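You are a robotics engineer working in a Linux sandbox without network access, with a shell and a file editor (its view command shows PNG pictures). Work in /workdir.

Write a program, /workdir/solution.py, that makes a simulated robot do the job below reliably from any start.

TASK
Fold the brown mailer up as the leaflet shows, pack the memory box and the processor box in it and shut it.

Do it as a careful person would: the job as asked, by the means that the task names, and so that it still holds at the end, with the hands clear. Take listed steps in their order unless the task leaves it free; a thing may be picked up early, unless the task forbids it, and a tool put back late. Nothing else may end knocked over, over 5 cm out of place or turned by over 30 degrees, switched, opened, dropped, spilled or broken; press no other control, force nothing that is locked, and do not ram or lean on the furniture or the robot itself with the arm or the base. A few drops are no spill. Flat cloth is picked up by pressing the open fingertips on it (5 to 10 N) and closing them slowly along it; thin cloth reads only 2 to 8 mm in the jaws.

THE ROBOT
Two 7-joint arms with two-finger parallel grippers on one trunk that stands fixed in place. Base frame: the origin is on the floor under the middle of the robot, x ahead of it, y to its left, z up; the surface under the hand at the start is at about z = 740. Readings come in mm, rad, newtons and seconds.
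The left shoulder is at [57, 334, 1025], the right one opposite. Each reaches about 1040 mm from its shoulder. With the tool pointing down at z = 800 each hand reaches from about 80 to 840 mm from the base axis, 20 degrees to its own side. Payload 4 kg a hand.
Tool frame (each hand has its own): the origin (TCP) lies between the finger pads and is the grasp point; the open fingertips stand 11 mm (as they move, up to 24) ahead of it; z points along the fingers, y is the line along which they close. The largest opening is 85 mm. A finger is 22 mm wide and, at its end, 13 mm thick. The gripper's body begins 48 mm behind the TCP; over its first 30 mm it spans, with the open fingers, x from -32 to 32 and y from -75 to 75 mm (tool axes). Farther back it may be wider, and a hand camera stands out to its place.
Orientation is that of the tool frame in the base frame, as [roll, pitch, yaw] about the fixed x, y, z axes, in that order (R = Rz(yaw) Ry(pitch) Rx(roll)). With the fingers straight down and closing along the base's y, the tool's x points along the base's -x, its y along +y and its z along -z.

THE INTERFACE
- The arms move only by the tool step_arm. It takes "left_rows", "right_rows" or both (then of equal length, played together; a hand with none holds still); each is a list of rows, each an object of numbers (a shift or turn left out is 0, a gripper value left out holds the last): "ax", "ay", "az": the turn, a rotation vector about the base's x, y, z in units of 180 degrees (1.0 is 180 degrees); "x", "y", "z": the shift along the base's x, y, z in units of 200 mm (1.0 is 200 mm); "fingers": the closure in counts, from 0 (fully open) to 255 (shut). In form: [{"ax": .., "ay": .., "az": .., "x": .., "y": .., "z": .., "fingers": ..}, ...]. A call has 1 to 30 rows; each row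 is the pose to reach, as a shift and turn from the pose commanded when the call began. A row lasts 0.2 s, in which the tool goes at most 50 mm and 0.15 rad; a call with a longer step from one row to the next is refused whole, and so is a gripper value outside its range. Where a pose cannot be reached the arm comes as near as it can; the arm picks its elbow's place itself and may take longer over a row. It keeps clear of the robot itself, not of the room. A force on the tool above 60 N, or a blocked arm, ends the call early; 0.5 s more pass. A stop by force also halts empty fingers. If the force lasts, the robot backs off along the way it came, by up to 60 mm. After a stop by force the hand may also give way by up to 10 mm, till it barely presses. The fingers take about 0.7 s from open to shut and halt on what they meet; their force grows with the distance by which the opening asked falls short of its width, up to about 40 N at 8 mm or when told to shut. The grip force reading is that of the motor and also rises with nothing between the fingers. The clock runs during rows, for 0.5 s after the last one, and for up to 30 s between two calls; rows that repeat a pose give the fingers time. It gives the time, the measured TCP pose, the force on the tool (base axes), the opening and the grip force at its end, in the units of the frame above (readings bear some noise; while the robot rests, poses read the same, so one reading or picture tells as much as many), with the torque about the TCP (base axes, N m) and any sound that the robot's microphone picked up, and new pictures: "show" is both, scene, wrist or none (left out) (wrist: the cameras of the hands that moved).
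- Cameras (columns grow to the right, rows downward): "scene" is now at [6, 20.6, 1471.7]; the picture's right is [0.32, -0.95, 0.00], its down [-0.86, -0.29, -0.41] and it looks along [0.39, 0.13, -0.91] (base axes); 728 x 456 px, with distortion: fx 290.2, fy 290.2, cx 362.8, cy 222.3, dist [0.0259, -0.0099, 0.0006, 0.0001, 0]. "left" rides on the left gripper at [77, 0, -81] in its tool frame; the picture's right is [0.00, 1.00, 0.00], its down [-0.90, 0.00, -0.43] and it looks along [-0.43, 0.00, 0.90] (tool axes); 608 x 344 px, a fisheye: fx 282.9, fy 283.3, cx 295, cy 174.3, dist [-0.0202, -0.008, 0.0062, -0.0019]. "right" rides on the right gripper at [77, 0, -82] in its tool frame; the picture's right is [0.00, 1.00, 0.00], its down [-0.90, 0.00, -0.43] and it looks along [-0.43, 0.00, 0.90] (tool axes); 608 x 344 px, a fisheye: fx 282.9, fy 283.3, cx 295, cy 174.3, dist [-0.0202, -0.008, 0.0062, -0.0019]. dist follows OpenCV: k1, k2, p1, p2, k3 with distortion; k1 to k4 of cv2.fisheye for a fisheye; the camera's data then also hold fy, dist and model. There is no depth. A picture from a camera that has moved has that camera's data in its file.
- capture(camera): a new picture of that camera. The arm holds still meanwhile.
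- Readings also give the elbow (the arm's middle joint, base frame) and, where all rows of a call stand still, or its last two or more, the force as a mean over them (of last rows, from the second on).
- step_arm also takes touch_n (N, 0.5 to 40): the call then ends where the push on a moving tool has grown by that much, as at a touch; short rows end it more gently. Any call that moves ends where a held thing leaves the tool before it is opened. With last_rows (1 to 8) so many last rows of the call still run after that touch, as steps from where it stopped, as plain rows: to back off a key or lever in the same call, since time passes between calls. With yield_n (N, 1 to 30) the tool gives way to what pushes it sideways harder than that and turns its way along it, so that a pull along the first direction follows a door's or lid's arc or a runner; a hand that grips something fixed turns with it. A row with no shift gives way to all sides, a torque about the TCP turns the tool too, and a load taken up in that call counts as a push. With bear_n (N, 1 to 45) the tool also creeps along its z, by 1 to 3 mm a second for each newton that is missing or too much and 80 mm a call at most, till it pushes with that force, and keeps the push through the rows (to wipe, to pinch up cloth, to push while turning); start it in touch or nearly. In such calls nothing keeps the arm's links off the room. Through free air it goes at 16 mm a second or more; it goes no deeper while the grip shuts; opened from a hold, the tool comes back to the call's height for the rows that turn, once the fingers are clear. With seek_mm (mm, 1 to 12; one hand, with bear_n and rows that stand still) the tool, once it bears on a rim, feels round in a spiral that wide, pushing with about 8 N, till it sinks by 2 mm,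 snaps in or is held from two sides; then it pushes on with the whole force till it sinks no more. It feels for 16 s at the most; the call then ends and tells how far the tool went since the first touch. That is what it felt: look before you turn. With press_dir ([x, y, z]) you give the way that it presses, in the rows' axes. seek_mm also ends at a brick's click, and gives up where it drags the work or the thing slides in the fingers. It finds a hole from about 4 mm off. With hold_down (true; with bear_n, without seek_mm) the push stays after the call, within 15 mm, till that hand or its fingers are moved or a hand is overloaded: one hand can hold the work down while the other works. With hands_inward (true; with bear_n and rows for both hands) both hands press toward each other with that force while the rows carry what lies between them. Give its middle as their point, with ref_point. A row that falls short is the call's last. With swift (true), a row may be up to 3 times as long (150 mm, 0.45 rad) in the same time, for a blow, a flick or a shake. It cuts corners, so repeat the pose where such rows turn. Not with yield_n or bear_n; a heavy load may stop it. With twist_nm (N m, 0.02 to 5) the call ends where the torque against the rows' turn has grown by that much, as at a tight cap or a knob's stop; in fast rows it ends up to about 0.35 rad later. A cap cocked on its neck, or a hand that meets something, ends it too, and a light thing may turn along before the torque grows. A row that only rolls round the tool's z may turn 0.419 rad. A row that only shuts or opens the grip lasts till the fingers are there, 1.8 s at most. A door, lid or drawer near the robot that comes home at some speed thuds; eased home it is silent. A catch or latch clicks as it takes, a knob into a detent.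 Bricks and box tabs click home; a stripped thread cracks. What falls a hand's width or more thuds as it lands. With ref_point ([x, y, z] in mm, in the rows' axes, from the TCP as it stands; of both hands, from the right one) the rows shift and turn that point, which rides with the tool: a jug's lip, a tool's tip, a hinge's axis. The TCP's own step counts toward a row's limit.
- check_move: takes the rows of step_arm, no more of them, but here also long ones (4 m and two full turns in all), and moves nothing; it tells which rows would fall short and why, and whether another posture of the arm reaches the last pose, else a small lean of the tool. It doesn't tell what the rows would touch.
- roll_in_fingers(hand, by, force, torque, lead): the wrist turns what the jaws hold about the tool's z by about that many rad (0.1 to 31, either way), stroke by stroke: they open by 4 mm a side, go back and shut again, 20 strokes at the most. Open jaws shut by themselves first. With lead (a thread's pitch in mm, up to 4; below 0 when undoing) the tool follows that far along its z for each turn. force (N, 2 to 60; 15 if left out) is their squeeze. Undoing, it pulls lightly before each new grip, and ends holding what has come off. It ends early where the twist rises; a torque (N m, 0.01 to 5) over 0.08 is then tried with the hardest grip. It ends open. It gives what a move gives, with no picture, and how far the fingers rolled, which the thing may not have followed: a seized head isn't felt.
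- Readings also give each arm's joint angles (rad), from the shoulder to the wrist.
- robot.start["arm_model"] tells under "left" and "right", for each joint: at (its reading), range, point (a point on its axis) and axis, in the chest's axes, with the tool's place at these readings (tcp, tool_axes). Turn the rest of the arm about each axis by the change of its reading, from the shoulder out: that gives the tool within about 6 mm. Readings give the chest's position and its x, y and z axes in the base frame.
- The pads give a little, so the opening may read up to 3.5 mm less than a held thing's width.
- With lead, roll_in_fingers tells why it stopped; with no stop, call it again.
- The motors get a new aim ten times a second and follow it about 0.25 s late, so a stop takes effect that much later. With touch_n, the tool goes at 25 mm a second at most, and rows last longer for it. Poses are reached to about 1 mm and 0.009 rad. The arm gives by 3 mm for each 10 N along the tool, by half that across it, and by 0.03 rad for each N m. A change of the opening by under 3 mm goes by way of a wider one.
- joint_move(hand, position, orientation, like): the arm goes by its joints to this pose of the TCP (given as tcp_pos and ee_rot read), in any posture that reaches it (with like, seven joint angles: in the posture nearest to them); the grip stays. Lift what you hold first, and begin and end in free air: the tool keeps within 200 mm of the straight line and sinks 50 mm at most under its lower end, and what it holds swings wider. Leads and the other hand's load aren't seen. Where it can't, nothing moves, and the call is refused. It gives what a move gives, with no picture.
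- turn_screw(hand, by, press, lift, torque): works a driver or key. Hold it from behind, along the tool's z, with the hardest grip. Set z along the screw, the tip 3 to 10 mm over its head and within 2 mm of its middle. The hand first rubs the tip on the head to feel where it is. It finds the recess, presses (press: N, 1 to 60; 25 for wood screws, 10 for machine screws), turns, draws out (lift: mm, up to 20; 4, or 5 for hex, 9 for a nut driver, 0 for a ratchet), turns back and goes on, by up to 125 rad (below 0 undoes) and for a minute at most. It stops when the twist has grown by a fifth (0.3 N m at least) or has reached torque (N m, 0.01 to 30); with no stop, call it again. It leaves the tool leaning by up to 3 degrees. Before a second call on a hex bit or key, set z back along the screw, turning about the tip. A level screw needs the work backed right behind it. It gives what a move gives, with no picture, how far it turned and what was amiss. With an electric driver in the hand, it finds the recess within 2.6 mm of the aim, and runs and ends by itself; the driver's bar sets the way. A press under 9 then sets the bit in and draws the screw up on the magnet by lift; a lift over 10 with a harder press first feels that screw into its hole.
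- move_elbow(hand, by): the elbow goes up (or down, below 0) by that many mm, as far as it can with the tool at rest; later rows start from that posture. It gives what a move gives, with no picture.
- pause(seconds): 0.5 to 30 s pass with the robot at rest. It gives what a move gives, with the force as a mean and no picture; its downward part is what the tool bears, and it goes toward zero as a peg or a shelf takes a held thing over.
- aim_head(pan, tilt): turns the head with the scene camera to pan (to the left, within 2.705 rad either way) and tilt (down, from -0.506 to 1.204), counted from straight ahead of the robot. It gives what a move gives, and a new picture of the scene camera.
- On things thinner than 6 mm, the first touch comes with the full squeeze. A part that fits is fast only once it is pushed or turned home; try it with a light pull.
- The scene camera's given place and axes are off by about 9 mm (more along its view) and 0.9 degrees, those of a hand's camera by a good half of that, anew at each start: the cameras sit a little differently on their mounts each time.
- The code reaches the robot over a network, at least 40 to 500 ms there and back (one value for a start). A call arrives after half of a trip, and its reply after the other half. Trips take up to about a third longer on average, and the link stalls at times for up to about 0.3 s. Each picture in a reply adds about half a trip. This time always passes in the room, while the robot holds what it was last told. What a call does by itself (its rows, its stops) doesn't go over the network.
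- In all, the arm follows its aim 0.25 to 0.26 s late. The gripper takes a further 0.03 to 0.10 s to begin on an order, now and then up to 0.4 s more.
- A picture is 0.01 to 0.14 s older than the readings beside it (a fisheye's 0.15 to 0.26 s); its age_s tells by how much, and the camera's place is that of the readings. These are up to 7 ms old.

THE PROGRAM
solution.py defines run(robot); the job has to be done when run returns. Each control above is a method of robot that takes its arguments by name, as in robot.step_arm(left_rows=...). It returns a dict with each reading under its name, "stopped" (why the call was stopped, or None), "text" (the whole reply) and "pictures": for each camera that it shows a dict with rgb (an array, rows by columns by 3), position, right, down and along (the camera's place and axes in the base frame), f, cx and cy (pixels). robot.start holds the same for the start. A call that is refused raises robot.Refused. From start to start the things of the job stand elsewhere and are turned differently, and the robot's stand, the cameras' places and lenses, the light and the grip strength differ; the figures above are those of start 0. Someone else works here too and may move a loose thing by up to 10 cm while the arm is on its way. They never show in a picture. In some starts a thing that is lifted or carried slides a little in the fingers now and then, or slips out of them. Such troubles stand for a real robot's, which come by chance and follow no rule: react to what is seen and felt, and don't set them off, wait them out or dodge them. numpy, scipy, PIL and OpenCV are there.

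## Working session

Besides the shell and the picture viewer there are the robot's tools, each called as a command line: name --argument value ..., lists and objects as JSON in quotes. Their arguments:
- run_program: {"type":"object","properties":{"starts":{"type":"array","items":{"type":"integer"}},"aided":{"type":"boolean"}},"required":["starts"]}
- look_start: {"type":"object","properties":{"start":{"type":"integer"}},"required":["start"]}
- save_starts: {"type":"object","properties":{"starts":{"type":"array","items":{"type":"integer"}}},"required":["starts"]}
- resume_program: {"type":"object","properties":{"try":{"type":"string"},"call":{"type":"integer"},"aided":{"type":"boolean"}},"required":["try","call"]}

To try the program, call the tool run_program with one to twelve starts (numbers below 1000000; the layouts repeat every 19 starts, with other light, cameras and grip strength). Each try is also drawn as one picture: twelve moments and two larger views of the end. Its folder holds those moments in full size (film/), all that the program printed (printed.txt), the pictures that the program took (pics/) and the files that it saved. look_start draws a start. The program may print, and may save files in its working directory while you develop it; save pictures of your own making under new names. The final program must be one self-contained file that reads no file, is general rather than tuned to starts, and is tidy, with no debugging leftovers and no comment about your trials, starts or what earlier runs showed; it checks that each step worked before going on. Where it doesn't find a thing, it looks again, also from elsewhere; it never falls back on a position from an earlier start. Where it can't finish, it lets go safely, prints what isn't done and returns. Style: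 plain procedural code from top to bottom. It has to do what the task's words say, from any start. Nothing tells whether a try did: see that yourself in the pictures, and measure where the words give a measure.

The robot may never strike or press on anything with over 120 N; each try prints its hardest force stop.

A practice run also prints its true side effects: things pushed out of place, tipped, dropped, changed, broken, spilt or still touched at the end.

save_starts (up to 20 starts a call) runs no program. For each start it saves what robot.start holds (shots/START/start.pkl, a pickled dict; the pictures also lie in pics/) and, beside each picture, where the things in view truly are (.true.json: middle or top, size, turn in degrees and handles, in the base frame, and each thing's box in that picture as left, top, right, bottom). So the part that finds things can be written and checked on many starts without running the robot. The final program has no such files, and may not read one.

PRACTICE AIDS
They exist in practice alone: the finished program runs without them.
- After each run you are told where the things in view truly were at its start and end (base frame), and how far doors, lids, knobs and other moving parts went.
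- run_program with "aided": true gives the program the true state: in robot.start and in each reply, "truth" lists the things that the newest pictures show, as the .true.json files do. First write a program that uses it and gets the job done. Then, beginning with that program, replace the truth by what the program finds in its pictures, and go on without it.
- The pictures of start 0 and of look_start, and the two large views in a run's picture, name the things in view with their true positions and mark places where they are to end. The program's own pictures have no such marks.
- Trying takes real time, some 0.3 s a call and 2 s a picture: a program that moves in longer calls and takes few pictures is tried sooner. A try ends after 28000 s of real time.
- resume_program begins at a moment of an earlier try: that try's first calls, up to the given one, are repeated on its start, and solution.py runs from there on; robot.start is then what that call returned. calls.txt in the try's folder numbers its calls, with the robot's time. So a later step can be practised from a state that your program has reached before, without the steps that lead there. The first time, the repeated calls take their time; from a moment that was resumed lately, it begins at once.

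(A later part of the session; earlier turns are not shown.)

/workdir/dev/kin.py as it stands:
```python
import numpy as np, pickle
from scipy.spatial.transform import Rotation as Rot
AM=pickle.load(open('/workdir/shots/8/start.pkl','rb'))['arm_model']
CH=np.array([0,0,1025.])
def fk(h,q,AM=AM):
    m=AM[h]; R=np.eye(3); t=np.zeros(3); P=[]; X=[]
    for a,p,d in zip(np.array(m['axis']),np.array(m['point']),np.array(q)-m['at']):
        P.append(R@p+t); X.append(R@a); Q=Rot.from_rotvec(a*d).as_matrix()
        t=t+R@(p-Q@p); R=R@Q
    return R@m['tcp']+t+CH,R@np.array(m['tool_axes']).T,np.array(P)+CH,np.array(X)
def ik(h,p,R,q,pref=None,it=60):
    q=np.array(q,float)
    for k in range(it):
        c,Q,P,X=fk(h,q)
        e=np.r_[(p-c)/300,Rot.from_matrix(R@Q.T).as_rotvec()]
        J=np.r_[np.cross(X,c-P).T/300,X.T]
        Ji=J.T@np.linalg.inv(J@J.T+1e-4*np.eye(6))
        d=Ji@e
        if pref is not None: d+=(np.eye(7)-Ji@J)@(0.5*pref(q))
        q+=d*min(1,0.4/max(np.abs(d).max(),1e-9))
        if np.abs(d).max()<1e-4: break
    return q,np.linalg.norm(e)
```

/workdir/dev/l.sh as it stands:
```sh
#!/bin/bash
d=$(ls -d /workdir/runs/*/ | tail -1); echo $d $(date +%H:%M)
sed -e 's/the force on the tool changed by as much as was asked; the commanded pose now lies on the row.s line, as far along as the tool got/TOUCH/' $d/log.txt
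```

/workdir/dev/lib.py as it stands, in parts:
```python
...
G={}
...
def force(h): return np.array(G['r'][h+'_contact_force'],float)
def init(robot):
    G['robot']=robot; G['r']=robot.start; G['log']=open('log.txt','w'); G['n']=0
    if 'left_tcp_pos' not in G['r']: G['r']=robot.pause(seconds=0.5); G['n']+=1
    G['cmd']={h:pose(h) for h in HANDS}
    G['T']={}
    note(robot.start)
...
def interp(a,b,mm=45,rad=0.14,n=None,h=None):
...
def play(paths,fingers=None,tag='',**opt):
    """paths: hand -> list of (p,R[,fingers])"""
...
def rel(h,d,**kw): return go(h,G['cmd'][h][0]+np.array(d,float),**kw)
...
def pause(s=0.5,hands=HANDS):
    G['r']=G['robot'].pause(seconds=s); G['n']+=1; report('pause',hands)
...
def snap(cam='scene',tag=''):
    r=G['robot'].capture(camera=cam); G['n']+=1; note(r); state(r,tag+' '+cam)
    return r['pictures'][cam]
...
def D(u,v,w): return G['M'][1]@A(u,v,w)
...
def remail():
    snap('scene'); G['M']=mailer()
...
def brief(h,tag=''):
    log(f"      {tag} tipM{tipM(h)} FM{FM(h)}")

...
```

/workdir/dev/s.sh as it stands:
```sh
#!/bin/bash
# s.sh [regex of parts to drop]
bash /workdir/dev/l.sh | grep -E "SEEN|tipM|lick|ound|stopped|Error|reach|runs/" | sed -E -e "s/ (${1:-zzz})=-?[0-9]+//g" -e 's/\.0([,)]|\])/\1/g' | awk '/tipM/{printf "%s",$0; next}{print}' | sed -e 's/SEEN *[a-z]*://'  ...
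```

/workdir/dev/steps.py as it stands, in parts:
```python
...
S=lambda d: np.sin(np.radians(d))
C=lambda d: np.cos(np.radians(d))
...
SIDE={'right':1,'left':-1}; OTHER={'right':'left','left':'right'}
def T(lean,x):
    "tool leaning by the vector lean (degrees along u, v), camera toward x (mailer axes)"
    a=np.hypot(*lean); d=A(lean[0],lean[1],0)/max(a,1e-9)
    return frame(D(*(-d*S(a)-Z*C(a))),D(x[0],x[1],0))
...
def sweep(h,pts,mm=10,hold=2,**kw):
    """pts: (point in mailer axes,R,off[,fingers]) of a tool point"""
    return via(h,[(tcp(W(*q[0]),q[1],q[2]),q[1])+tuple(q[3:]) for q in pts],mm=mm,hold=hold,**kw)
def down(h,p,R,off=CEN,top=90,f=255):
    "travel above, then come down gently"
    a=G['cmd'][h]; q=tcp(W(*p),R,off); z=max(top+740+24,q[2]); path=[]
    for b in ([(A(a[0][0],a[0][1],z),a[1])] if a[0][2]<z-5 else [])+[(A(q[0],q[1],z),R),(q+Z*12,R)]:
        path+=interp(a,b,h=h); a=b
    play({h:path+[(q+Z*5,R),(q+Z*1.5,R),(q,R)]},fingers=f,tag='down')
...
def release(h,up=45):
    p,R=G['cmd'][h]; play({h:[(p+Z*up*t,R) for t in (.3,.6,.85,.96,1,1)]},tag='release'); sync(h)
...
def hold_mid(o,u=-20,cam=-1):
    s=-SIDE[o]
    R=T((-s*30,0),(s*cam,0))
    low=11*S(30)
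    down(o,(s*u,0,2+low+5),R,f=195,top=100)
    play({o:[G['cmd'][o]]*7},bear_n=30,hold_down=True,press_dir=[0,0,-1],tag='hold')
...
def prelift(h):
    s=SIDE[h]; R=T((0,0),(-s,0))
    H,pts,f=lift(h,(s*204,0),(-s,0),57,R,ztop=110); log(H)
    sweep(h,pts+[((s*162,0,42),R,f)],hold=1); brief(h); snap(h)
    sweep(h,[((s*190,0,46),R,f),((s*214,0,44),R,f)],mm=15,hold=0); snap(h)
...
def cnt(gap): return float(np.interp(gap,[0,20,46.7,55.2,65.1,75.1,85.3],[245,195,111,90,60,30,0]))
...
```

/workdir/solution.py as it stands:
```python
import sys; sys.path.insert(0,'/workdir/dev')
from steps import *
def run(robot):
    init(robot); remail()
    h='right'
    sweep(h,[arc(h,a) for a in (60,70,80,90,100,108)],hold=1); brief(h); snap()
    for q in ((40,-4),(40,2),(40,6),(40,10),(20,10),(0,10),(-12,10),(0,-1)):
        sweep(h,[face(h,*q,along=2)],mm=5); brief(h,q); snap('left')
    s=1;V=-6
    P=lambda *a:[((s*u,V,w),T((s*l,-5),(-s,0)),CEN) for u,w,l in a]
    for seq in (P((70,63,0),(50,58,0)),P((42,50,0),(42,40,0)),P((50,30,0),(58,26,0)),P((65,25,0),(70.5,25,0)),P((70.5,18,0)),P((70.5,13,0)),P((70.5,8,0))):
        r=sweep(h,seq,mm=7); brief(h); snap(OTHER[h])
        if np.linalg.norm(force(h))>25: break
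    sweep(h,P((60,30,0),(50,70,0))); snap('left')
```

resume_program --try "044_start10" --call 125 --aided true

```text
start 10: the program crashed; ended at 298 s after 22 calls; force stops 0; side effects: mailer is still touched; mailer right inner is still touched; picture: runs/052_start10/film.png
truly, at the start (base frame, mm): brown mailer middle [455.0, -89.0, 741.0], turned 176.0 degrees; memory box middle [321.0, 141.0, 748.0], turned -135.0 degrees; brown mailer inside top [454.0, -93.0, 742.0], turned 176.0 degrees; processor box middle [457.0, 129.0, 748.0], turned -18.0 degrees; key switch middle [439.0, 274.0, 756.0], turned -90.0 degrees; key switch middle [439.0, 316.0, 756.0], turned -90.0 degrees; small knob middle [483.0, 402.0, 748.0], turned -90.0 degrees; key switch middle [395.0, 274.0, 756.0], turned -90.0 degrees; key switch middle [395.0, 316.0, 756.0], turned -90.0 degrees; rubber stamp middle [635.0, 115.0, 779.0], turned -100.0 degrees; leaflet middle [737.0, 460.0, 873.0], turned -90.0 degrees; switch holder middle [373.0, 295.0, 747.0], turned -90.0 degrees; small knob middle [483.0, 460.0, 748.0], turned -90.0 degrees; brown mailer lid middle [444.0, -245.0, 741.0], turned to -0.0 degrees (shut 90.0, open 0.0); key switch middle [351.0, 274.0, 756.0], turned -90.0 degrees; key switch middle [351.0, 316.0, 756.0], turned -90.0 degrees
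truly, at the end (base frame, mm): brown mailer middle [327.0, -164.0, 741.0], turned -91.0 degrees; memory box middle [321.0, 141.0, 748.0], turned -135.0 degrees; brown mailer inside top [331.0, -164.0, 742.0], turned -91.0 degrees; processor box middle [457.0, 129.0, 748.0], turned -18.0 degrees; brown mailer right inner wall middle [326.0, -192.0, 806.0], turned to 20.6 degrees (shut 90.0, open 0.0); brown mailer right wall top middle [326.0, -216.0, 789.0], turned to 2.5 degrees (shut 90.0, open 0.0); brown mailer right outer wall middle [326.0, -234.0, 764.0], turned to 124.5 degrees (shut 90.0, open 0.0); brown mailer front wall middle [263.0, -163.0, 765.0], turned to 62.3 degrees (shut 90.0, open 0.0); brown mailer back wall middle [392.0, -165.0, 765.0], turned to 59.2 degrees (shut 90.0, open 0.0); brown mailer right front ear middle [272.0, -227.0, 770.0], turned to 149.3 degrees (shut 90.0, open 0.0); brown mailer right back ear middle [379.0, -230.0, 770.0], turned to 145.8 degrees (shut 90.0, open 0.0); brown mailer left front ear middle [284.0, -74.0, 774.0], turned to 73.8 degrees (shut 90.0, open 0.0); brown mailer left back ear middle [374.0, -75.0, 774.0], turned to 73.2 degrees (shut 90.0, open 0.0); brown mailer right lid wing middle [430.0, -264.0, 833.0], turned to 0.2 degrees (shut 90.0, open 0.0); brown mailer lid middle [431.0, -166.0, 832.0], turned to 0.6 degrees (shut 90.0, open 0.0); brown mailer left outer wall middle [329.0, -50.0, 741.0], turned to 0.0 degrees (shut 90.0, open 0.0)
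truly, parts that move: brown mailer lid turns from 90 (shut) to 0 (open) degrees: -0 at the start, -0 to 0.7 on the way, 0.6 at the end; brown mailer right inner wall turns from 90 (shut) to 0 (open) degrees: 25.5 at the start, 20.6 to 40.6 on the way, 20.6 at the end; brown mailer front wall turns from 90 (shut) to 0 (open) degrees: 73.2 at the start, 62.3 to 73.2 on the way, 62.3 at the end; brown mailer back wall turns from 90 (shut) to 0 (open) degrees: 69.3 at the start, 59.2 to 69.3 on the way, 59.2 at the end; brown mailer right wall top turns from 90 (shut) to 0 (open) degrees: 1.4 at the start, 1.1 to 8.3 on the way, 2.5 at the end; brown mailer right front ear turns from 90 (shut) to 0 (open) degrees: 73.3 at the start, 73.3 to 149.3 on the way, 149.3 at the end; brown mailer right back ear turns from 90 (shut) to 0 (open) degrees: 74.4 at the start, 74.4 to 145.8 on the way, 145.8 at the end; brown mailer right outer wall turns from 90 (shut) to 0 (open) degrees: 45.8 at the start, 45.8 to 124.5 on the way, 124.5 at the end
Traceback (most recent call last):
  File "solution.py", line 12, in run
    r=sweep(h,seq,mm=7); brief(h); snap(OTHER[h])
  File "/workdir/dev/steps.py", line 16, in sweep
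    return via(h,[(tcp(W(*q[0]),q[1],q[2]),q[1])+tuple(q[3:]) for q in pts],mm=mm,hold=hold,**kw)
  File "/workdir/dev/lib.py", line 108, in via
    return play({h:path+[path[-1]]*hold},**kw)
  File "/workdir/dev/lib.py", line 95, in play
    if not G.get('lax'): raise RuntimeError('reach: '+extra(r))
                         ^^^^^^^^^^^^^^^^^^^^^^^^^^^^^^^^^^^^^^
RuntimeError: reach: right hand out of reach, approached as far as the arm can: row 1 (row 1: the arm would meet the other arm; short by 4.0 mm and 0.0 rad)
```

```bash
cd /workdir; bash dev/s.sh 'L[owi][a-z]+|Rwg|Tk|Lfe|Lbe'
```

```text
/workdir/runs/052_start10/ 12:15
[1] ([326, -163, 741], -91, 0) F=73 B=69 Rfe=73 Rbe=74 Row=46 Rwt=1 Riw=26
 tipM[73.3 -3.4 76.6] FM[ 0.5 -0.7 0. ][3] ([326, -163, 741], -91, 0) F=73 B=69 Rfe=105 Rbe=102 Row=95 Rwt=8 Riw=41
 (40, -4) tipM[87.2 0.8 62.1] FM[0.6 0.1 2.2][5] ([326, -163, 741], -91, 0) F=73 B=69 Rfe=93 Rbe=93 Row=91 Rwt=6 Riw=36
 (40, 2) tipM[83.1 0.6 58.7] FM[1. 1.6 3.6][7] ([326, -164, 741], -91, 0) F=73 B=69 Rfe=112 Rbe=108 Row=97 Rwt=7 Riw=36
 (40, 6) tipM[80.5 0.2 54.8] FM[ 0.5 -0.9 4. ][9] ([326, -164, 741], -91, 0) F=73 B=69 Rfe=128 Rbe=122 Row=103 Rwt=6 Riw=28
 (40, 10) tipM[78.6 0.5 51.1] FM[ 1.4 -0.8 1.2][11] ([326, -164, 741], -91, 0) F=70 B=68 Rfe=132 Rbe=129 Row=107 Rwt=3 Riw=26
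 (20, 10) tipM[80.8 0.2 48.2] FM[ 2.4 -1.4 0.2][13] ([326, -164, 741], -91, 0) F=68 B=66 Rfe=133 Rbe=130 Row=108 Rwt=1 Riw=25
 (0, 10) tipM[82.9 0.6 48.2] FM[ 1.2 -1.5 2. ][15] ([327, -164, 741], -91, 0) F=67 B=65 Rfe=131 Rbe=128 Row=108 Rwt=1 Riw=25
 (-12, 10) tipM[84.5 3.9 55.2] FM[16.1 2.7 26. ][17] ([327, -164, 741], -91, 0) F=66 B=64 Rfe=123 Rbe=121 Row=105 Rwt=1 Riw=25
 (0, -1) tipM[83.8 0.1 58.5] FM[1.5 0.5 1. ][19] ([327, -164, 741], -91, 0) F=64 B=62 Rfe=121 Rbe=119 Row=104 Rwt=1 Riw=25
 tipM[53.6 -4.9 59.1] FM[14. 1.3 9.5][21] ([327, -164, 741], -91, 0) F=63 B=61 Rfe=148 Rbe=145 Row=123 Rwt=3 Riw=23
[22] 297.6 R p[ 318.2 -216. 822.4] e[ 1. -11.1 18.6] a[ 2.6 0.6 -0.7] F[ 2.2 -15.4 10.9] g0.0 right hand out of reach, approached as far as the arm can: row 1 (row 1: the arm would meet the other arm; short by 4.0 mm and 0.0 rad)
```

```bash
cd /workdir; cat dev/l.sh; for r in 043 045 047 050; do echo "== $r"; grep -E "SEEN|tipM|lick|ound|stopped" runs/${r}_start10/log.txt | sed -E -e "s/ (L[owi][a-z]+|Rwg|Tk|Lfe|Lbe|Lwg|Lid)=-?[0-9]+//g" -e 's/\.0([,)]|\])/\1/g' | awk '/tipM/{printf "%s",$0; next}{print}' | sed -e 's/SEEN *[a-z]*://' -e 's/  */ /g' | tail -14; done
```

```text
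#!/bin/bash
d=$(ls -d /workdir/runs/*/ | tail -1); echo $d $(date +%H:%M)
sed -e 's/the force on the tool changed by as much as was asked; the commanded pose now lies on the row.s line, as far along as the tool got/TOUCH/' $d/log.txt
== 043
 tipM[67.6 -4.6 74. ] FM[-0.4 0.5 0.5][26] ([324, -163, 742], -92, 1) Rfe=90 Rbe=89 Row=90 Rwt=10 Riw=62
 tipM[44.7 -7.3 64.7] FM[ 0.6 -0.5 0.6][28] ([324, -163, 742], -92, 1) F=92 Rfe=90 Rbe=90 Row=90 Rwt=13 Riw=76
[29] ([324, -163, 742], -92, 1) F=92 Rfe=90 Rbe=90 Row=90 Rwt=13 Riw=76
[30] 288.7 draw L p[319.5 -67. 806. ] e[0. 0. 0.] a[0. 0. 0.] F[ 1. -1.5 4.8] g47.2 stopped in row 9 (left hand): the held thing left the tool; the commanded pose is now the measured one
 tipM[-71.2 -7.5 62.5] FM[1.5 1. 4.8][31] ([325, -163, 741], -91, 0) F=88 Rfe=90 Rbe=90 Row=90 Rwt=10 Riw=79
 tipM[42.6 -5.4 41.1] FM[ 0.4 -0.2 1.7][33] ([325, -163, 741], -91, 0) F=86 B=81 Rfe=89 Rbe=89 Row=89 Rwt=10 Riw=114
 tipM[47.8 -6.9 27.1] FM[-0.4 0.3 -0.6][35] ([325, -164, 741], -92, 0) F=86 B=81 Rfe=90 Rbe=89 Row=90 Rwt=9 Riw=133
 tipM[57.6 -5.9 15.8] FM[-1.8 0.2 0.7][37] ([325, -164, 741], -92, 0) F=86 B=81 Rfe=90 Rbe=90 Row=90 Rwt=29 Riw=132
 tipM[63.2 -5.3 11.1] FM[-0.2 -0.3 0.9][39] ([325, -164, 741], -92, 0) F=86 B=81 Rfe=90 Rbe=90 Row=90 Rwt=39 Riw=129
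 tipM[66.4 -6.4 11.1] FM[-0.8 -0.1 -0.5][41] ([324, -165, 742], -92, 0) F=86 B=81 Rfe=90 Rbe=90 Row=90 Rwt=44 Riw=128
 tipM[68.4 -6.5 10.2] FM[-1.7 0.6 -0.3][43] ([324, -165, 741], -92, 0) F=86 B=81 Rfe=90 Rbe=90 Row=90 Rwt=47 Riw=128
 tipM[71.2 -6.5 10.2] FM[-2.5 -0.2 0.1][45] ([324, -165, 742], -92, 0) F=87 B=81 Rfe=90 Rbe=90 Row=90 Rwt=51 Riw=127
 tipM[73. -6.7 9.2] FM[-3.9 -1.2 -0.1][47] ([324, -165, 741], -92, 0) F=87 B=81 Rfe=90 Rbe=90 Row=90 Rwt=53 Riw=126
 tipM[75.4 -5.8 10.4] FM[-3.6 -0.8 -0.6][49] ([325, -168, 742], -92, 1) F=87 B=81 Rfe=90 Rbe=90 Row=90 Rwt=54 Riw=126
== 045
[1] ([326, -162, 741], -91, 0) F=73 B=69 Rfe=73 Rbe=74 Row=46 Rwt=1 Riw=25
[6] 292.9 touch L p[326.8 -73. 808.9] e[-0.2 0.3 0. ] a[ 0.1 -0.1 0.2] F[-1. 0.7 0.8] g85.3 stopped in row 8 (left hand): the force on the tool changed by as much as was asked; the commanded pose now lies on the row's line, as far along as the tool got
 tipM[-65.5 -0.7 64.7] FM[-0.7 -1. 0.8] tipM[-67. 0.3 62.3] FM[-0.4 0.1 10.1][9] ([326, -163, 741], -91, 0) F=92 B=87 Row=31 Rwt=1 Riw=25
[10] ([326, -163, 741], -91, 0) F=92 B=87 Row=31 Rwt=1 Riw=25
 tipM[68.5 -6.9 74.7] FM[0.7 1. 0.5][12] ([326, -163, 741], -91, 0) Rfe=90 Rbe=90 Row=90 Rwt=13 Riw=53
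 tipM[45.8 -5.5 64.1] FM[ 0.3 0.9 -0.8][14] ([326, -163, 741], -91, 0) F=92 Rfe=90 Rbe=90 Row=90 Rwt=13 Riw=76
 tipM[40.8 -5.7 39.4] FM[-0.4 -0.1 1.6][16] ([326, -163, 741], -91, 0) F=92 B=89 Rfe=90 Rbe=90 Row=90 Rwt=13 Riw=113
 tipM[56.4 -6. 18.8] FM[-3.3 0.9 1. ][18] ([326, -163, 741], -91, 0) F=92 B=89 Rfe=90 Rbe=90 Row=91 Rwt=19 Riw=140
 tipM[61.9 -5.9 16.3] FM[-4.4 0.4 0.3][20] ([326, -163, 741], -91, 0) F=92 B=89 Rfe=90 Rbe=90 Row=91 Rwt=32 Riw=136
== 047
 tipM[-65.2 -1.4 63.2] FM[-1.5 -1.1 1. ] tipM[-67.1 1. 62.9] FM[-0.6 2. 14.3][9] ([331, -168, 741], -97, 0) F=92 Rbe=74 Row=39 Rwt=1 Riw=25
[10] ([331, -168, 741], -97, 0) F=92 Rbe=74 Row=39 Rwt=1 Riw=25
 tipM[68.4 -6.5 75.2] FM[ 0.6 -0.1 0.5][12] ([332, -168, 741], -97, 0) Rfe=90 Rbe=91 Row=90 Rwt=13 Riw=52
 tipM[45.2 -6.6 64.1] FM[1. 0. 1.4][14] ([332, -168, 741], -97, 0) F=92 B=71 Rfe=90 Rbe=90 Row=90 Rwt=12 Riw=76
 tipM[40.7 -5.7 39.1] FM[0.2 0.8 0.9][16] ([332, -168, 741], -97, 0) F=92 B=71 Rfe=90 Rbe=91 Row=90 Rwt=12 Riw=114
 tipM[52.8 -4.6 21.3] FM[-7. 0.4 9. ][18] ([332, -168, 741], -97, 0) F=92 B=72 Rfe=90 Rbe=89 Row=90 Rwt=34 Riw=120
 tipM[57.5 -4.5 18.3] FM[-9.5 -0.4 4.1][20] ([331, -168, 741], -97, 0) F=92 B=72 Rfe=90 Rbe=89 Row=90 Rwt=41 Riw=120
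 tipM[62.2 -5.8 17. ] FM[-10.4 -1.7 1.3][22] ([331, -169, 741], -97, 0) F=92 B=72 Rfe=90 Rbe=89 Row=90 Rwt=45 Riw=122
 tipM[66.3 -6. 17.7] FM[-10.3 -2. -0.6][24] ([331, -169, 742], -97, 1) F=92 B=72 Rfe=90 Rbe=90 Row=90 Rwt=49 Riw=124
 tipM[67.4 -6.2 17.7] FM[-13.1 -2.9 0.4][26] ([331, -170, 742], -98, 1) F=92 B=73 Rfe=90 Rbe=90 Row=90 Rwt=49 Riw=125
 tipM[69.2 -5. 14.5] FM[-11.9 -2.8 6.4][28] ([331, -170, 741], -98, 0) F=92 B=73 Rfe=90 Rbe=90 Row=90 Rwt=50 Riw=125
 tipM[69.5 -4.2 10.6] FM[-12.9 -0.1 7.8][30] ([331, -171, 741], -98, 0) F=92 B=74 Rfe=90 Rbe=90 Row=90 Rwt=53 Riw=123
 tipM[69.9 -3.8 6.1] FM[-12.1 -1.8 6.7][32] ([330, -171, 741], -98, 0) F=92 B=74 Rfe=90 Rbe=90 Row=90 Rwt=54 Riw=123
 tipM[50.2 -5.7 11.4] FM[-1.7 0.2 4. ][34] ([329, -171, 741], -98, 0) F=92 B=74 Rfe=89 Rbe=89 Row=89 Rwt=44 Riw=110
== 050
[15] ([326, -162, 746], -91, 4) F=91 B=90 Rfe=85 Row=15 Rwt=6 Riw=39
 tipM[68.3 -7. 74.9] FM[-0.4 0.7 -0.2][17] ([326, -163, 742], -91, 1) Rfe=89 Rbe=89 Row=77 Rwt=8 Riw=80
 tipM[45.9 -5.7 64. ] FM[0.1 0.6 0. ][19] ([326, -163, 742], -91, 1) Rfe=89 Rbe=89 Row=82 Rwt=9 Riw=89
 tipM[40.8 -5.3 39.8] FM[-1.7 0.2 3. ][21] ([326, -163, 741], -91, 0) F=92 B=92 Rfe=89 Rbe=89 Row=84 Rwt=10 Riw=116
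 tipM[43.1 -5.3 33.8] FM[-21.9 -3.3 24.1][23] ([326, -163, 741], -91, 0) F=92 B=92 Rfe=89 Rbe=89 Row=87 Rwt=2 Riw=131
 tipM[71. -7.1 21.9] FM[ 0.4 -0.5 0.4][25] ([325, -211, 741], -91, 0) F=82 B=78 Rfe=79 Rbe=74 Row=44 Riw=71
 tipM[71.5 -5.7 20. ] FM[-0.6 -0.5 -0.2][27] ([325, -211, 741], -91, 0) F=82 B=78 Rfe=79 Rbe=74 Row=44 Riw=71
 tipM[70.9 -5.1 18.5] FM[ 0.1 -0.7 -0.3][29] ([325, -211, 741], -91, 0) F=82 B=78 Rfe=79 Rbe=74 Row=44 Riw=71
 tipM[70.5 -6.3 15.6] FM[-0.1 0.1 0.5][31] ([325, -211, 741], -91, 0) F=82 B=78 Rfe=79 Rbe=74 Row=44 Riw=71
 tipM[71.3 -5. 11.9] FM[-0.1 -0.1 0.5][33] ([325, -211, 741], -91, 0) F=82 B=78 Rfe=79 Rbe=74 Row=44 Rwt=0 Riw=71
 tipM[71.3 -5.9 9.4] FM[ 0.5 0.2 -0.3][35] ([325, -211, 741], -91, 0) F=82 B=78 Rfe=79 Rbe=74 Row=44 Rwt=0 Riw=71
 tipM[70.8 -4.7 7. ] FM[ 0.4 -0.3 0.2][37] ([325, -211, 741], -91, 0) F=82 B=78 Rfe=79 Rbe=74 Row=44 Rwt=0 Riw=71
 tipM[71.4 -5.3 2.6] FM[-0.3 -0.6 0.1][39] ([325, -211, 741], -91, 0) F=82 B=78 Rfe=79 Rbe=74 Row=44 Rwt=0 Riw=71
 tipM[55.9 -5.9 8. ] FM[0.2 0. 0.2][41] ([325, -211, 741], -91, 0) F=82 B=78 Rfe=79 Rbe=74 Row=44
```

```bash
cd /workdir; cat runs/044_start10/solution.py; cat runs/048_start10/solution.py; sed -n 100,112p runs/044_start10/calls.txt
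```

```text
import sys; sys.path.insert(0,'/workdir/dev')
from steps import *
def run(robot):
    init(robot); remail()
    release('right'); rel('right',[0,-60,50]); remail()
    hold_mid('left',30); remail()
    prelift('right'); scoop('right')
    release('left',90); remail()
    fork('left'); remail()
    h='right'
    sweep(h,[arc(h,a) for a in (60,70,80,90,100,111)],hold=1); brief(h); snap()
    roll(h)
    pause()
import sys; sys.path.insert(0,'/workdir/dev')
from steps import *
def run(robot):
    init(robot); remail()
    rel('left',[0,30,120]); rel('left',[0,150,0])
    jm('left',W(-170,0,170),T((-60,0),(1,0)),-1.0)
    fork('left'); remail()
    if now('right back ear')<0 or abs(G['T']['brown mailer']['yaw']+91)>3: return
    h='right'
    sweep(h,[arc(h,a) for a in (60,70,80,90,100,111)],hold=1); brief(h); snap()
    roll(h)
    h='right'; s=1; V=-6
    P=lambda *a:[((s*u,V,w),T((s*l,-5),(-s,0)),CEN) for u,w,l in a]
    for seq in ((67,18,-10),(71,18,-8),(74,18,-8),(75,13,-8),(75,8,-8),(75,4,-8)):
        r=sweep(h,P(seq),mm=2); brief(h); snap(OTHER[h])
        if np.linalg.norm(force(h))>16: break
    sweep(h,P((60,8,-8),(50,12,-8)),mm=4); brief(h); snap(OTHER[h])
    pause()
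100 232.2 s capture
101 232.7 s capture
102 232.9 s capture
103 234.8 s step_arm
104 235.8 s step_arm
105 235.9 s capture
106 241.6 s step_arm
107 244.6 s step_arm
108 246.7 s step_arm
109 246.8 s capture
110 252.5 s step_arm
111 254.9 s step_arm
112 256.2 s step_arm
```

```bash
cd /workdir; cat >> dev/steps.py <<'EOF'
def arc2(h,a,r=78):
    s=SIDE[h]
    return ((s*(85.7+r*C(a)),0,1+r*S(a)),T((s*np.interp(a,[35,85],[40,20]),0),(-s,0)),PX)
def scoop2(h):
    s=SIDE[h]; R=T((s*40,0),(-s,0)); Q=lambda u,w,l:((s*u,0,w),T((s*l,0),(-s,0)),NX)
    sweep(h,[((s*214,0,24),R,PX),((s*212,0,18.5),R,PX)],hold=1)
    sweep(h,[arc2(h,a) for a in (13,20,30,40,50,60,70,80,90,100)],hold=1); brief(h); snap()
    sweep(h,[Q(62,70,20),Q(54,60,28),Q(52,51,32)],hold=1); brief(h); snap()
def fork2(h,lean=80,V=1):
    s=SIDE[h]; R=T((s*lean,0),(-s,0)); OP=(-11,0,21)
    down(h,(s*80,V,58),R,OP,top=90,f=cnt(32))
    rel(h,[0,0,-20],mm=2,touch_n=4,tag='touch'); brief(h); snap(h)
    p=G['cmd'][h][0]-Z*3
    play({h:[(p,R)]*2+[(p+D(0,0,-1.1*k),R,cnt(32-2.7*k)) for k in list(range(1,11))+[10]*2]}); brief(h); snap(h)
def roll2(h):
    s=SIDE[h]; V=-6
    P=lambda *a:[((s*u,V,w),T((s*l,-5),(-s,0)),CEN) for u,w,l in a]
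    for seq in (P((42,50,10),(42,40,0)),P((50,30,0),(58,26,0)),P((65,25,0),(70.5,25,0)),P((70.5,19,0)),P((70.5,15,0)),P((70.5,11,0)),P((70.5,7,0)),P((70.5,3,0))):
        r=sweep(h,seq,mm=7); brief(h); snap(OTHER[h])
        if np.linalg.norm(force(h))>25: break
    sweep(h,P((66,20,0),(55,30,0),(45,45,0))); snap(OTHER[h])
EOF
cat > solution.py <<'EOF'
import sys; sys.path.insert(0,'/workdir/dev')
from steps import *
def run(robot):
    init(robot); remail()
    release('right'); rel('right',[0,-60,50]); remail()
    hold_mid('left',-20,1); remail()
    prelift('right'); scoop2('right')
    release('left',90); remail()
    fork2('left'); remail()
    roll2('right')
    pause()
EOF
```

```text
(no output)
```

resume_program --try "039_start10" --call 101 --aided true

```text
start 10: the program ran to its end; ended at 297 s after 48 calls; force stops 0; side effects: none; picture: runs/053_start10/film.png
truly, at the start (base frame, mm): brown mailer middle [455.0, -89.0, 741.0], turned 176.0 degrees; memory box middle [321.0, 141.0, 748.0], turned -135.0 degrees; brown mailer inside top [454.0, -93.0, 742.0], turned 176.0 degrees; processor box middle [457.0, 129.0, 748.0], turned -18.0 degrees; key switch middle [439.0, 274.0, 756.0], turned -90.0 degrees; key switch middle [439.0, 316.0, 756.0], turned -90.0 degrees; small knob middle [483.0, 402.0, 748.0], turned -90.0 degrees; key switch middle [395.0, 274.0, 756.0], turned -90.0 degrees; key switch middle [395.0, 316.0, 756.0], turned -90.0 degrees; rubber stamp middle [635.0, 115.0, 779.0], turned -100.0 degrees; leaflet middle [737.0, 460.0, 873.0], turned -90.0 degrees; switch holder middle [373.0, 295.0, 747.0], turned -90.0 degrees; small knob middle [483.0, 460.0, 748.0], turned -90.0 degrees; brown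 mailer lid middle [444.0, -245.0, 741.0], turned to -0.0 degrees (shut 90.0, open 0.0); key switch middle [351.0, 274.0, 756.0], turned -90.0 degrees; key switch middle [351.0, 316.0, 756.0], turned -90.0 degrees
truly, at the end (base frame, mm): brown mailer middle [325.0, -207.0, 741.0], turned -89.0 degrees; memory box middle [321.0, 141.0, 748.0], turned -135.0 degrees; brown mailer inside top [329.0, -207.0, 742.0], turned -89.0 degrees; processor box middle [457.0, 129.0, 748.0], turned -18.0 degrees; brown mailer left wall top middle [323.0, -63.0, 741.0], turned to 1.1 degrees (shut 90.0, open 0.0); brown mailer left inner wall middle [322.0, -34.0, 742.0], turned to 0.0 degrees (shut 90.0, open 0.0); brown mailer left outer wall middle [323.0, -93.0, 741.0], turned to 0.0 degrees (shut 90.0, open 0.0); brown mailer front wall middle [270.0, -208.0, 768.0], turned to 82.4 degrees (shut 90.0, open 0.0); brown mailer left back ear middle [362.0, -111.0, 771.0], turned to 56.9 degrees (shut 90.0, open 0.0); brown mailer left front ear middle [288.0, -113.0, 770.0], turned to 57.9 degrees (shut 90.0, open 0.0); brown mailer back wall middle [382.0, -207.0, 768.0], turned to 77.6 degrees (shut 90.0, open 0.0); brown mailer lid middle [398.0, -206.0, 845.0], turned to 0.4 degrees (shut 90.0, open 0.0); brown mailer right front ear middle [293.0, -295.0, 770.0], turned to 80.3 degrees (shut 90.0, open 0.0); brown mailer left lid wing middle [397.0, -108.0, 846.0], turned to 1.0 degrees (shut 90.0, open 0.0); brown mailer right back ear middle [362.0, -296.0, 771.0], turned to 76.3 degrees (shut 90.0, open 0.0); brown mailer right inner wall middle [326.0, -316.0, 809.0], turned to 71.0 degrees (shut 90.0, open 0.0)
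truly, parts that move: brown mailer lid turns from 90 (shut) to 0 (open) degrees: -0 at the start, -0 to 0.7 on the way, 0.4 at the end; brown mailer right wall top turns from 90 (shut) to 0 (open) degrees: 2.4 at the start, 0.5 to 23 on the way, 17.8 at the end; brown mailer right outer wall turns from 90 (shut) to 0 (open) degrees: -0.2 at the start, -0.2 to 95.8 on the way, 48.6 at the end; brown mailer right inner wall turns from 90 (shut) to 0 (open) degrees: -0 at the start, -0 to 125 on the way, 71 at the end; brown mailer right front ear turns from 90 (shut) to 0 (open) degrees: 73.3 at the start, 73.3 to 107.7 on the way, 80.3 at the end; brown mailer right back ear turns from 90 (shut) to 0 (open) degrees: 74.4 at the start, 74.4 to 104.7 on the way, 76.3 at the end; brown mailer left inner wall turns from 90 (shut) to 0 (open) degrees: 0 at the start, 0 to 0 on the way, 0 at the end; brown mailer left wall top turns from 90 (shut) to 0 (open) degrees: 1.2 at the start, 1.1 to 1.2 on the way, 1.1 at the end
```

```bash
cd /workdir; bash dev/s.sh 'L[owi][a-z]+|Rwg|Tk|Lid'
```

```text
/workdir/runs/053_start10/ 12:24
[1] ([325, -161, 741], -91, 0) Lfe=74 Lbe=73 Rfe=73 Rbe=74 Row=-0 Rwt=2 Riw=-0
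[4] ([325, -161, 741], -91, 0) Lfe=74 Lbe=73 Rfe=73 Rbe=74 Row=-0 Rwt=1 Riw=-0
[7] ([326, -162, 741], -91, 0) F=75 B=71 Lfe=74 Lbe=73 Rfe=73 Rbe=74 Rwt=1 Riw=-0
[10] 251.3 table R p[ 321.1 -383.1 764.1] e[-1.4 0.3 0. ] a[ 0.5 0.2 -0.7] F[ 0.5 -0.1 0.2] g0.0 stopped in row 4 (right hand): TOUCH
 tipM[214.3 0.6 0.5] FM[7.7 2. 0.3] tipM[208.3 0.4 25.5] FM[11.3 0.6 4.3] tipM[172.8 1. 41.6] FM[ 0.7 -0.2 0.7][14] ([326, -162, 741], -91, 0) F=75 B=71 Lfe=74 Lbe=73 Rfe=73 Rbe=74 Row=7 Rwt=13 Riw=55
[16] ([326, -162, 741], -91, 0) F=75 B=71 Lfe=74 Lbe=73 Rfe=73 Rbe=74 Row=0 Rwt=0 Riw=25
 tipM[80.9 -1.1 75.1] FM[-0.1 0.5 0.1][19] ([326, -163, 741], -91, 0) F=73 B=69 Lfe=74 Lbe=73 Rfe=91 Rbe=91 Row=91 Rwt=6 Riw=36
 tipM[41.6 -0. 55.8] FM[-0.3 0.3 1.7][21] ([326, -163, 741], -91, 0) F=72 B=68 Lfe=74 Lbe=73 Rfe=106 Rbe=104 Row=95 Rwt=23 Riw=85
[23] ([326, -163, 741], -91, 0) F=72 B=68 Lfe=74 Lbe=73 Rfe=97 Rbe=96 Row=92 Rwt=23 Riw=86
[25] 276.3 touch L p[327.2 -63.5 805.7] e[0. 1.3 0. ] a[0.3 0.3 0.2] F[-0.3 0.3 2.2] g32.7 stopped in row 6 (left hand): TOUCH
 tipM[-76. -0.5 61.4] FM[-0.3 -0.3 2.2][26] ([326, -163, 741], -91, 0) F=72 B=69 Lfe=73 Lbe=72 Rfe=89 Rbe=89 Row=90 Rwt=21 Riw=89
 tipM[-75.9 -0.2 52.3] FM[-2.5 -1. 11.7][28] ([326, -163, 741], -91, 0) Lfe=73 Lbe=73 Rfe=89 Rbe=89 Row=90 Rwt=20 Riw=90
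[29] ([326, -163, 741], -91, 0) Lfe=73 Lbe=73 Rfe=89 Rbe=89 Row=90 Rwt=20 Riw=90
 tipM[40.9 -6.1 41. ] FM[-0.9 1.4 0.9][31] ([326, -163, 741], -91, 0) F=88 B=84 Lfe=73 Lbe=73 Rfe=89 Rbe=88 Row=84 Rwt=19 Riw=107
 tipM[58.1 -5.9 26.8] FM[-0.1 -0.5 -0.5][33] ([325, -179, 741], -91, 0) F=92 B=90 Lfe=48 Lbe=48 Rfe=89 Rbe=89 Row=88 Rwt=18 Riw=122
 tipM[70.1 -5.5 24. ] FM[ 0.3 0.8 -0.5][35] ([325, -191, 741], -90, 0) F=86 B=85 Lfe=55 Lbe=48 Rfe=89 Rbe=89 Row=88 Rwt=18 Riw=124
 tipM[69.9 -6.4 19.2] FM[-0.7 -0.5 0.7][37] ([325, -193, 741], -91, 0) F=85 B=85 Lfe=58 Lbe=50 Rfe=89 Rbe=89 Row=88 Rwt=18 Riw=125
 tipM[69.9 -5.3 14.7] FM[-0.6 -0. -0.3][39] ([325, -207, 741], -89, 0) F=82 B=78 Lfe=58 Lbe=57 Rfe=80 Rbe=76 Row=49 Riw=71
 tipM[69.5 -6. 11.3] FM[-0.4 0.5 -0.3][41] ([325, -207, 741], -89, 0) F=82 B=78 Lfe=58 Lbe=57 Rfe=80 Rbe=76 Row=49 Riw=71
 tipM[70.4 -6. 7.7] FM[ 0.2 0.3 -0.8][43] ([325, -207, 741], -89, 0) F=82 B=78 Lfe=58 Lbe=57 Rfe=80 Rbe=76 Row=49 Riw=71
 tipM[70.6 -5.8 3.1] FM[-0.2 -0.1 0.4][45] ([325, -207, 741], -89, 0) F=82 B=78 Lfe=58 Lbe=57 Rfe=80 Rbe=76 Row=49 Riw=71
[47] ([325, -207, 741], -89, 0) F=82 B=78 Lfe=58 Lbe=57 Rfe=80 Rbe=76 Riw=71
```

```bash
cd /workdir; cat >> dev/steps.py <<'EOF'
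def fork3(h,lean=80,V=1,N=18):
    s=SIDE[h]; R=T((s*lean,0),(-s,0)); OP=(-11,0,21)
    down(h,(s*82,V,60),R,OP,top=90,f=cnt(44))
    rel(h,[0,0,-20],mm=2,touch_n=3,tag='touch'); brief(h); snap(h)
    p=G['cmd'][h][0]-Z*1.5
    play({h:[(p,R)]+[(p+D(-s*3*k,0,0),R) for k in (1,2,3,4,5,6,6)]}); brief(h); snap(h)
    p=G['cmd'][h][0]
    play({h:[(p+D(s*0.25*k,0,-0.8*k-0.02*k*k),R,cnt(44-3.4*k)) for k in list(range(1,13))+[12]*2]}); brief(h); snap(h)
    play({h:[G['cmd'][h]]*5},bear_n=N,hold_down=True,press_dir=[0,0,-1],tag='hold'); brief(h); snap(h)
EOF
cat > solution.py <<'EOF'
import sys; sys.path.insert(0,'/workdir/dev')
from steps import *
def run(robot):
    init(robot); remail()
    fork3('left'); remail()
    roll2('right')
    pause()
EOF
sed -n 120,127p runs/053_start10/calls.txt
```

```text
120 266.9 s capture
121 269.0 s step_arm
122 269.1 s capture
123 271.0 s step_arm
124 271.1 s capture
125 274.4 s step_arm
126 276.3 s step_arm
127 276.4 s capture
```

resume_program --try "053_start10" --call 124 --aided true

```text
start 10: the program ran to its end; ended at 302 s after 30 calls; force stops 0; side effects: mailer left front ear is still touched; mailer left inner is still touched; picture: runs/054_start10/film.png
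truly, at the start (base frame, mm): brown mailer middle [455.0, -89.0, 741.0], turned 176.0 degrees; memory box middle [321.0, 141.0, 748.0], turned -135.0 degrees; brown mailer inside top [454.0, -93.0, 742.0], turned 176.0 degrees; processor box middle [457.0, 129.0, 748.0], turned -18.0 degrees; key switch middle [439.0, 274.0, 756.0], turned -90.0 degrees; key switch middle [439.0, 316.0, 756.0], turned -90.0 degrees; small knob middle [483.0, 402.0, 748.0], turned -90.0 degrees; key switch middle [395.0, 274.0, 756.0], turned -90.0 degrees; key switch middle [395.0, 316.0, 756.0], turned -90.0 degrees; rubber stamp middle [635.0, 115.0, 779.0], turned -100.0 degrees; leaflet middle [737.0, 460.0, 873.0], turned -90.0 degrees; switch holder middle [373.0, 295.0, 747.0], turned -90.0 degrees; small knob middle [483.0, 460.0, 748.0], turned -90.0 degrees; brown mailer lid middle [444.0, -245.0, 741.0], turned to -0.0 degrees (shut 90.0, open 0.0); key switch middle [351.0, 274.0, 756.0], turned -90.0 degrees; key switch middle [351.0, 316.0, 756.0], turned -90.0 degrees
truly, at the end (base frame, mm): brown mailer middle [329.0, -185.0, 741.0], turned -91.0 degrees; memory box middle [321.0, 141.0, 748.0], turned -135.0 degrees; brown mailer inside top [333.0, -185.0, 742.0], turned -91.0 degrees; processor box middle [457.0, 129.0, 748.0], turned -18.0 degrees; brown mailer left outer wall middle [330.0, -71.0, 741.0], turned to -0.0 degrees (shut 90.0, open 0.0); brown mailer left front ear middle [292.0, -88.0, 770.0], turned to 52.5 degrees (shut 90.0, open 0.0); brown mailer left back ear middle [368.0, -90.0, 771.0], turned to 56.9 degrees (shut 90.0, open 0.0); brown mailer left wall top middle [330.0, -41.0, 741.0], turned to 0.0 degrees (shut 90.0, open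 0.0); brown mailer front wall middle [274.0, -184.0, 768.0], turned to 81.9 degrees (shut 90.0, open 0.0); brown mailer left inner wall middle [330.0, -11.0, 741.0], turned to -0.0 degrees (shut 90.0, open 0.0); brown mailer right front ear middle [295.0, -272.0, 770.0], turned to 79.8 degrees (shut 90.0, open 0.0); brown mailer back wall middle [386.0, -185.0, 768.0], turned to 77.5 degrees (shut 90.0, open 0.0); brown mailer right inner wall middle [328.0, -290.0, 805.0], turned to 82.5 degrees (shut 90.0, open 0.0); brown mailer right back ear middle [363.0, -274.0, 771.0], turned to 76.1 degrees (shut 90.0, open 0.0); brown mailer lid middle [402.0, -185.0, 844.0], turned to 0.2 degrees (shut 90.0, open 0.0); brown mailer right outer wall middle [328.0, -289.0, 762.0], turned to 48.2 degrees (shut 90.0, open 0.0)
truly, parts that move: brown mailer lid turns from 90 (shut) to 0 (open) degrees: -0 at the start, -0 to 0.7 on the way, 0.2 at the end; brown mailer right wall top turns from 90 (shut) to 0 (open) degrees: 2.4 at the start, 0.5 to 19.7 on the way, 16.2 at the end; brown mailer right outer wall turns from 90 (shut) to 0 (open) degrees: -0.2 at the start, -0.2 to 94.1 on the way, 48.2 at the end; brown mailer right inner wall turns from 90 (shut) to 0 (open) degrees: -0 at the start, -0 to 139.1 on the way, 82.5 at the end; brown mailer right front ear turns from 90 (shut) to 0 (open) degrees: 73.3 at the start, 73.3 to 102.3 on the way, 79.8 at the end; brown mailer right back ear turns from 90 (shut) to 0 (open) degrees: 74.4 at the start, 74.4 to 100.2 on the way, 76.1 at the end; brown mailer left inner wall turns from 90 (shut) to 0 (open) degrees: 0 at the start, 0 to 0.1 on the way, -0 at the end; brown mailer left wall top turns from 90 (shut) to 0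 (open) degrees: 1.2 at the start, -0 to 1.2 on the way, 0 at the end
```

```bash
cd /workdir; bash dev/s.sh 'L[owi][a-z]+|Rwg|Tk|Lid'
```

```text
/workdir/runs/054_start10/ 12:29
[1] ([326, -163, 741], -91, 0) F=72 B=68 Lfe=74 Lbe=73 Rfe=94 Rbe=94 Row=92 Rwt=19 Riw=89
[3] 276.5 touch L p[328.2 -61.4 807.5] e[0.7 1.2 0. ] a[ 0.1 -0.1 0.2] F[0.5 0. 0.2] g44.8 stopped in row 6 (left hand): TOUCH
 tipM[-78.1 0.5 63.3] FM[-0. 0.5 0.2][4] ([326, -163, 741], -91, 0) F=72 B=68 Lfe=73 Lbe=72 Rfe=89 Rbe=89 Row=90 Rwt=18 Riw=92
 tipM[-58.8 1.3 62.9] FM[ 0.4 -1.1 1.6][6] ([326, -163, 741], -91, 0) F=72 B=68 Lfe=74 Lbe=98 Rfe=89 Rbe=89 Row=90 Rwt=17 Riw=92
 tipM[-62.1 1.6 52.7] FM[-0.6 1.4 7.8][8] ([326, -163, 741], -91, 0) Lfe=73 Lbe=76 Rfe=89 Rbe=89 Row=89 Rwt=17 Riw=93
 tipM[-62.3 1.5 51.5] FM[-3.1 0.9 16.9][10] ([326, -163, 741], -92, 0) Lfe=72 Lbe=76 Rfe=89 Rbe=89 Row=89 Rwt=17 Riw=93
[11] ([326, -163, 741], -92, 0) B=83 Lfe=72 Lbe=76 Rfe=89 Rbe=89 Row=89 Rwt=17 Riw=93
 tipM[39.7 -5.3 42.8] FM[-3.6 -2.3 8. ][13] ([326, -163, 741], -92, 0) F=83 B=83 Lfe=71 Lbe=74 Rfe=94 Rbe=89 Row=86 Rwt=8 Riw=113
 tipM[57.6 -4.8 25.5] FM[-0.3 0.1 -0.1][15] ([329, -185, 741], -91, 0) F=86 B=86 Lfe=49 Lbe=50 Rfe=89 Rbe=89 Row=87 Rwt=14 Riw=121
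 tipM[70.2 -6.3 26.1] FM[-0.6 -1. 0.6][17] ([329, -185, 741], -91, 0) F=85 B=85 Lfe=49 Lbe=50 Rfe=89 Rbe=89 Row=89 Rwt=15 Riw=131
 tipM[70. -6.5 19.2] FM[-1.4 0.2 0. ][19] ([329, -185, 741], -91, 0) F=85 B=85 Lfe=49 Lbe=51 Rfe=89 Rbe=89 Row=90 Rwt=15 Riw=135
 tipM[70.9 -6.2 15.2] FM[-0.4 0.2 0.4][21] ([328, -185, 741], -91, 0) F=85 B=85 Lfe=50 Lbe=51 Rfe=90 Rbe=90 Row=90 Rwt=15 Riw=138
 tipM[71.2 -6.2 11.5] FM[-0.2 0.6 0.2][23] ([328, -185, 741], -91, 0) F=85 B=85 Lfe=50 Lbe=51 Rfe=90 Rbe=90 Row=90 Rwt=16 Riw=139
 tipM[71. -5.8 5.4] FM[-1.4 -0.3 0.1][25] ([328, -185, 741], -91, 0) F=85 B=85 Lfe=50 Lbe=51 Rfe=90 Rbe=90 Row=90 Rwt=16 Riw=139
 tipM[70.9 -7. 2.6] FM[-1.3 -0.1 0. ][27] ([328, -185, 741], -91, 0) F=85 B=85 Lfe=50 Lbe=51 Rfe=90 Rbe=90 Row=90 Rwt=16 Riw=139
[29] ([329, -185, 741], -91, 0) F=82 B=78 Lfe=52 Lbe=57 Rfe=80 Rbe=76 Row=48 Riw=82
```

```bash
cd /workdir; ls runs/054_start10/pics | grep png | tr '\n' ' '; python3 dev/m.py -c 2 -s 1.3 -crop 100,0,520,344 '128_left' '130_left' '132_left' '134_left' '137_left' '139_left'
```

```text
164_scene.png 165_scene.png 168_left.png 170_left.png 172_left.png 174_left.png 175_scene.png 177_left.png 179_left.png 181_left.png 183_left.png 185_left.png 187_left.png 189_left.png 191_left.png 194_left.png Traceback (most recent call last):
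  File "/workdir/dev/m.py", line 22, in <module>
    w=max(i.width for i in ims); h=max(i.height for i in ims); cols=min(cols,len(ims))
ValueError: max() iterable argument is empty
```

View /workdir/tmp/a.png

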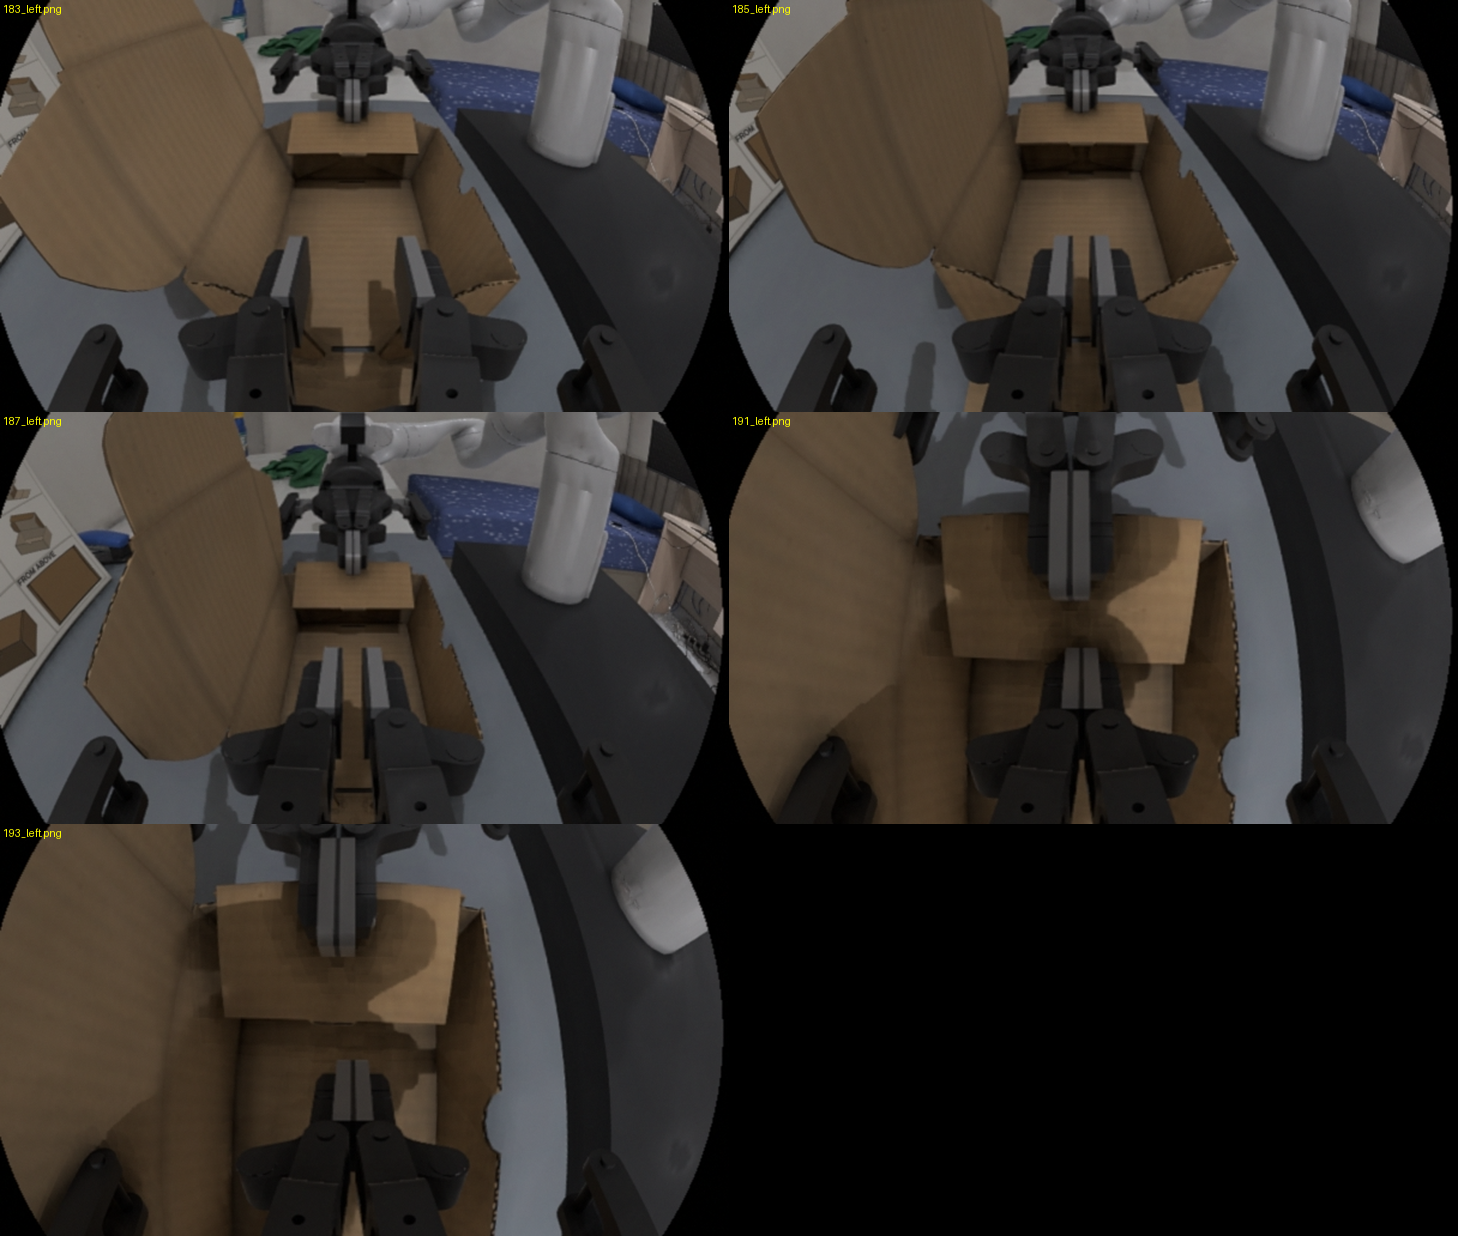

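```bash
cd /workdir; python3 dev/m.py -c 2 -s 1.0 '168_left' '170_left' '172_left' '174_left' '177_left' '179_left'
```

```text
['168_left.png', '170_left.png', '172_left.png', '174_left.png', '177_left.png', '179_left.png'] (1216, 1032)
```

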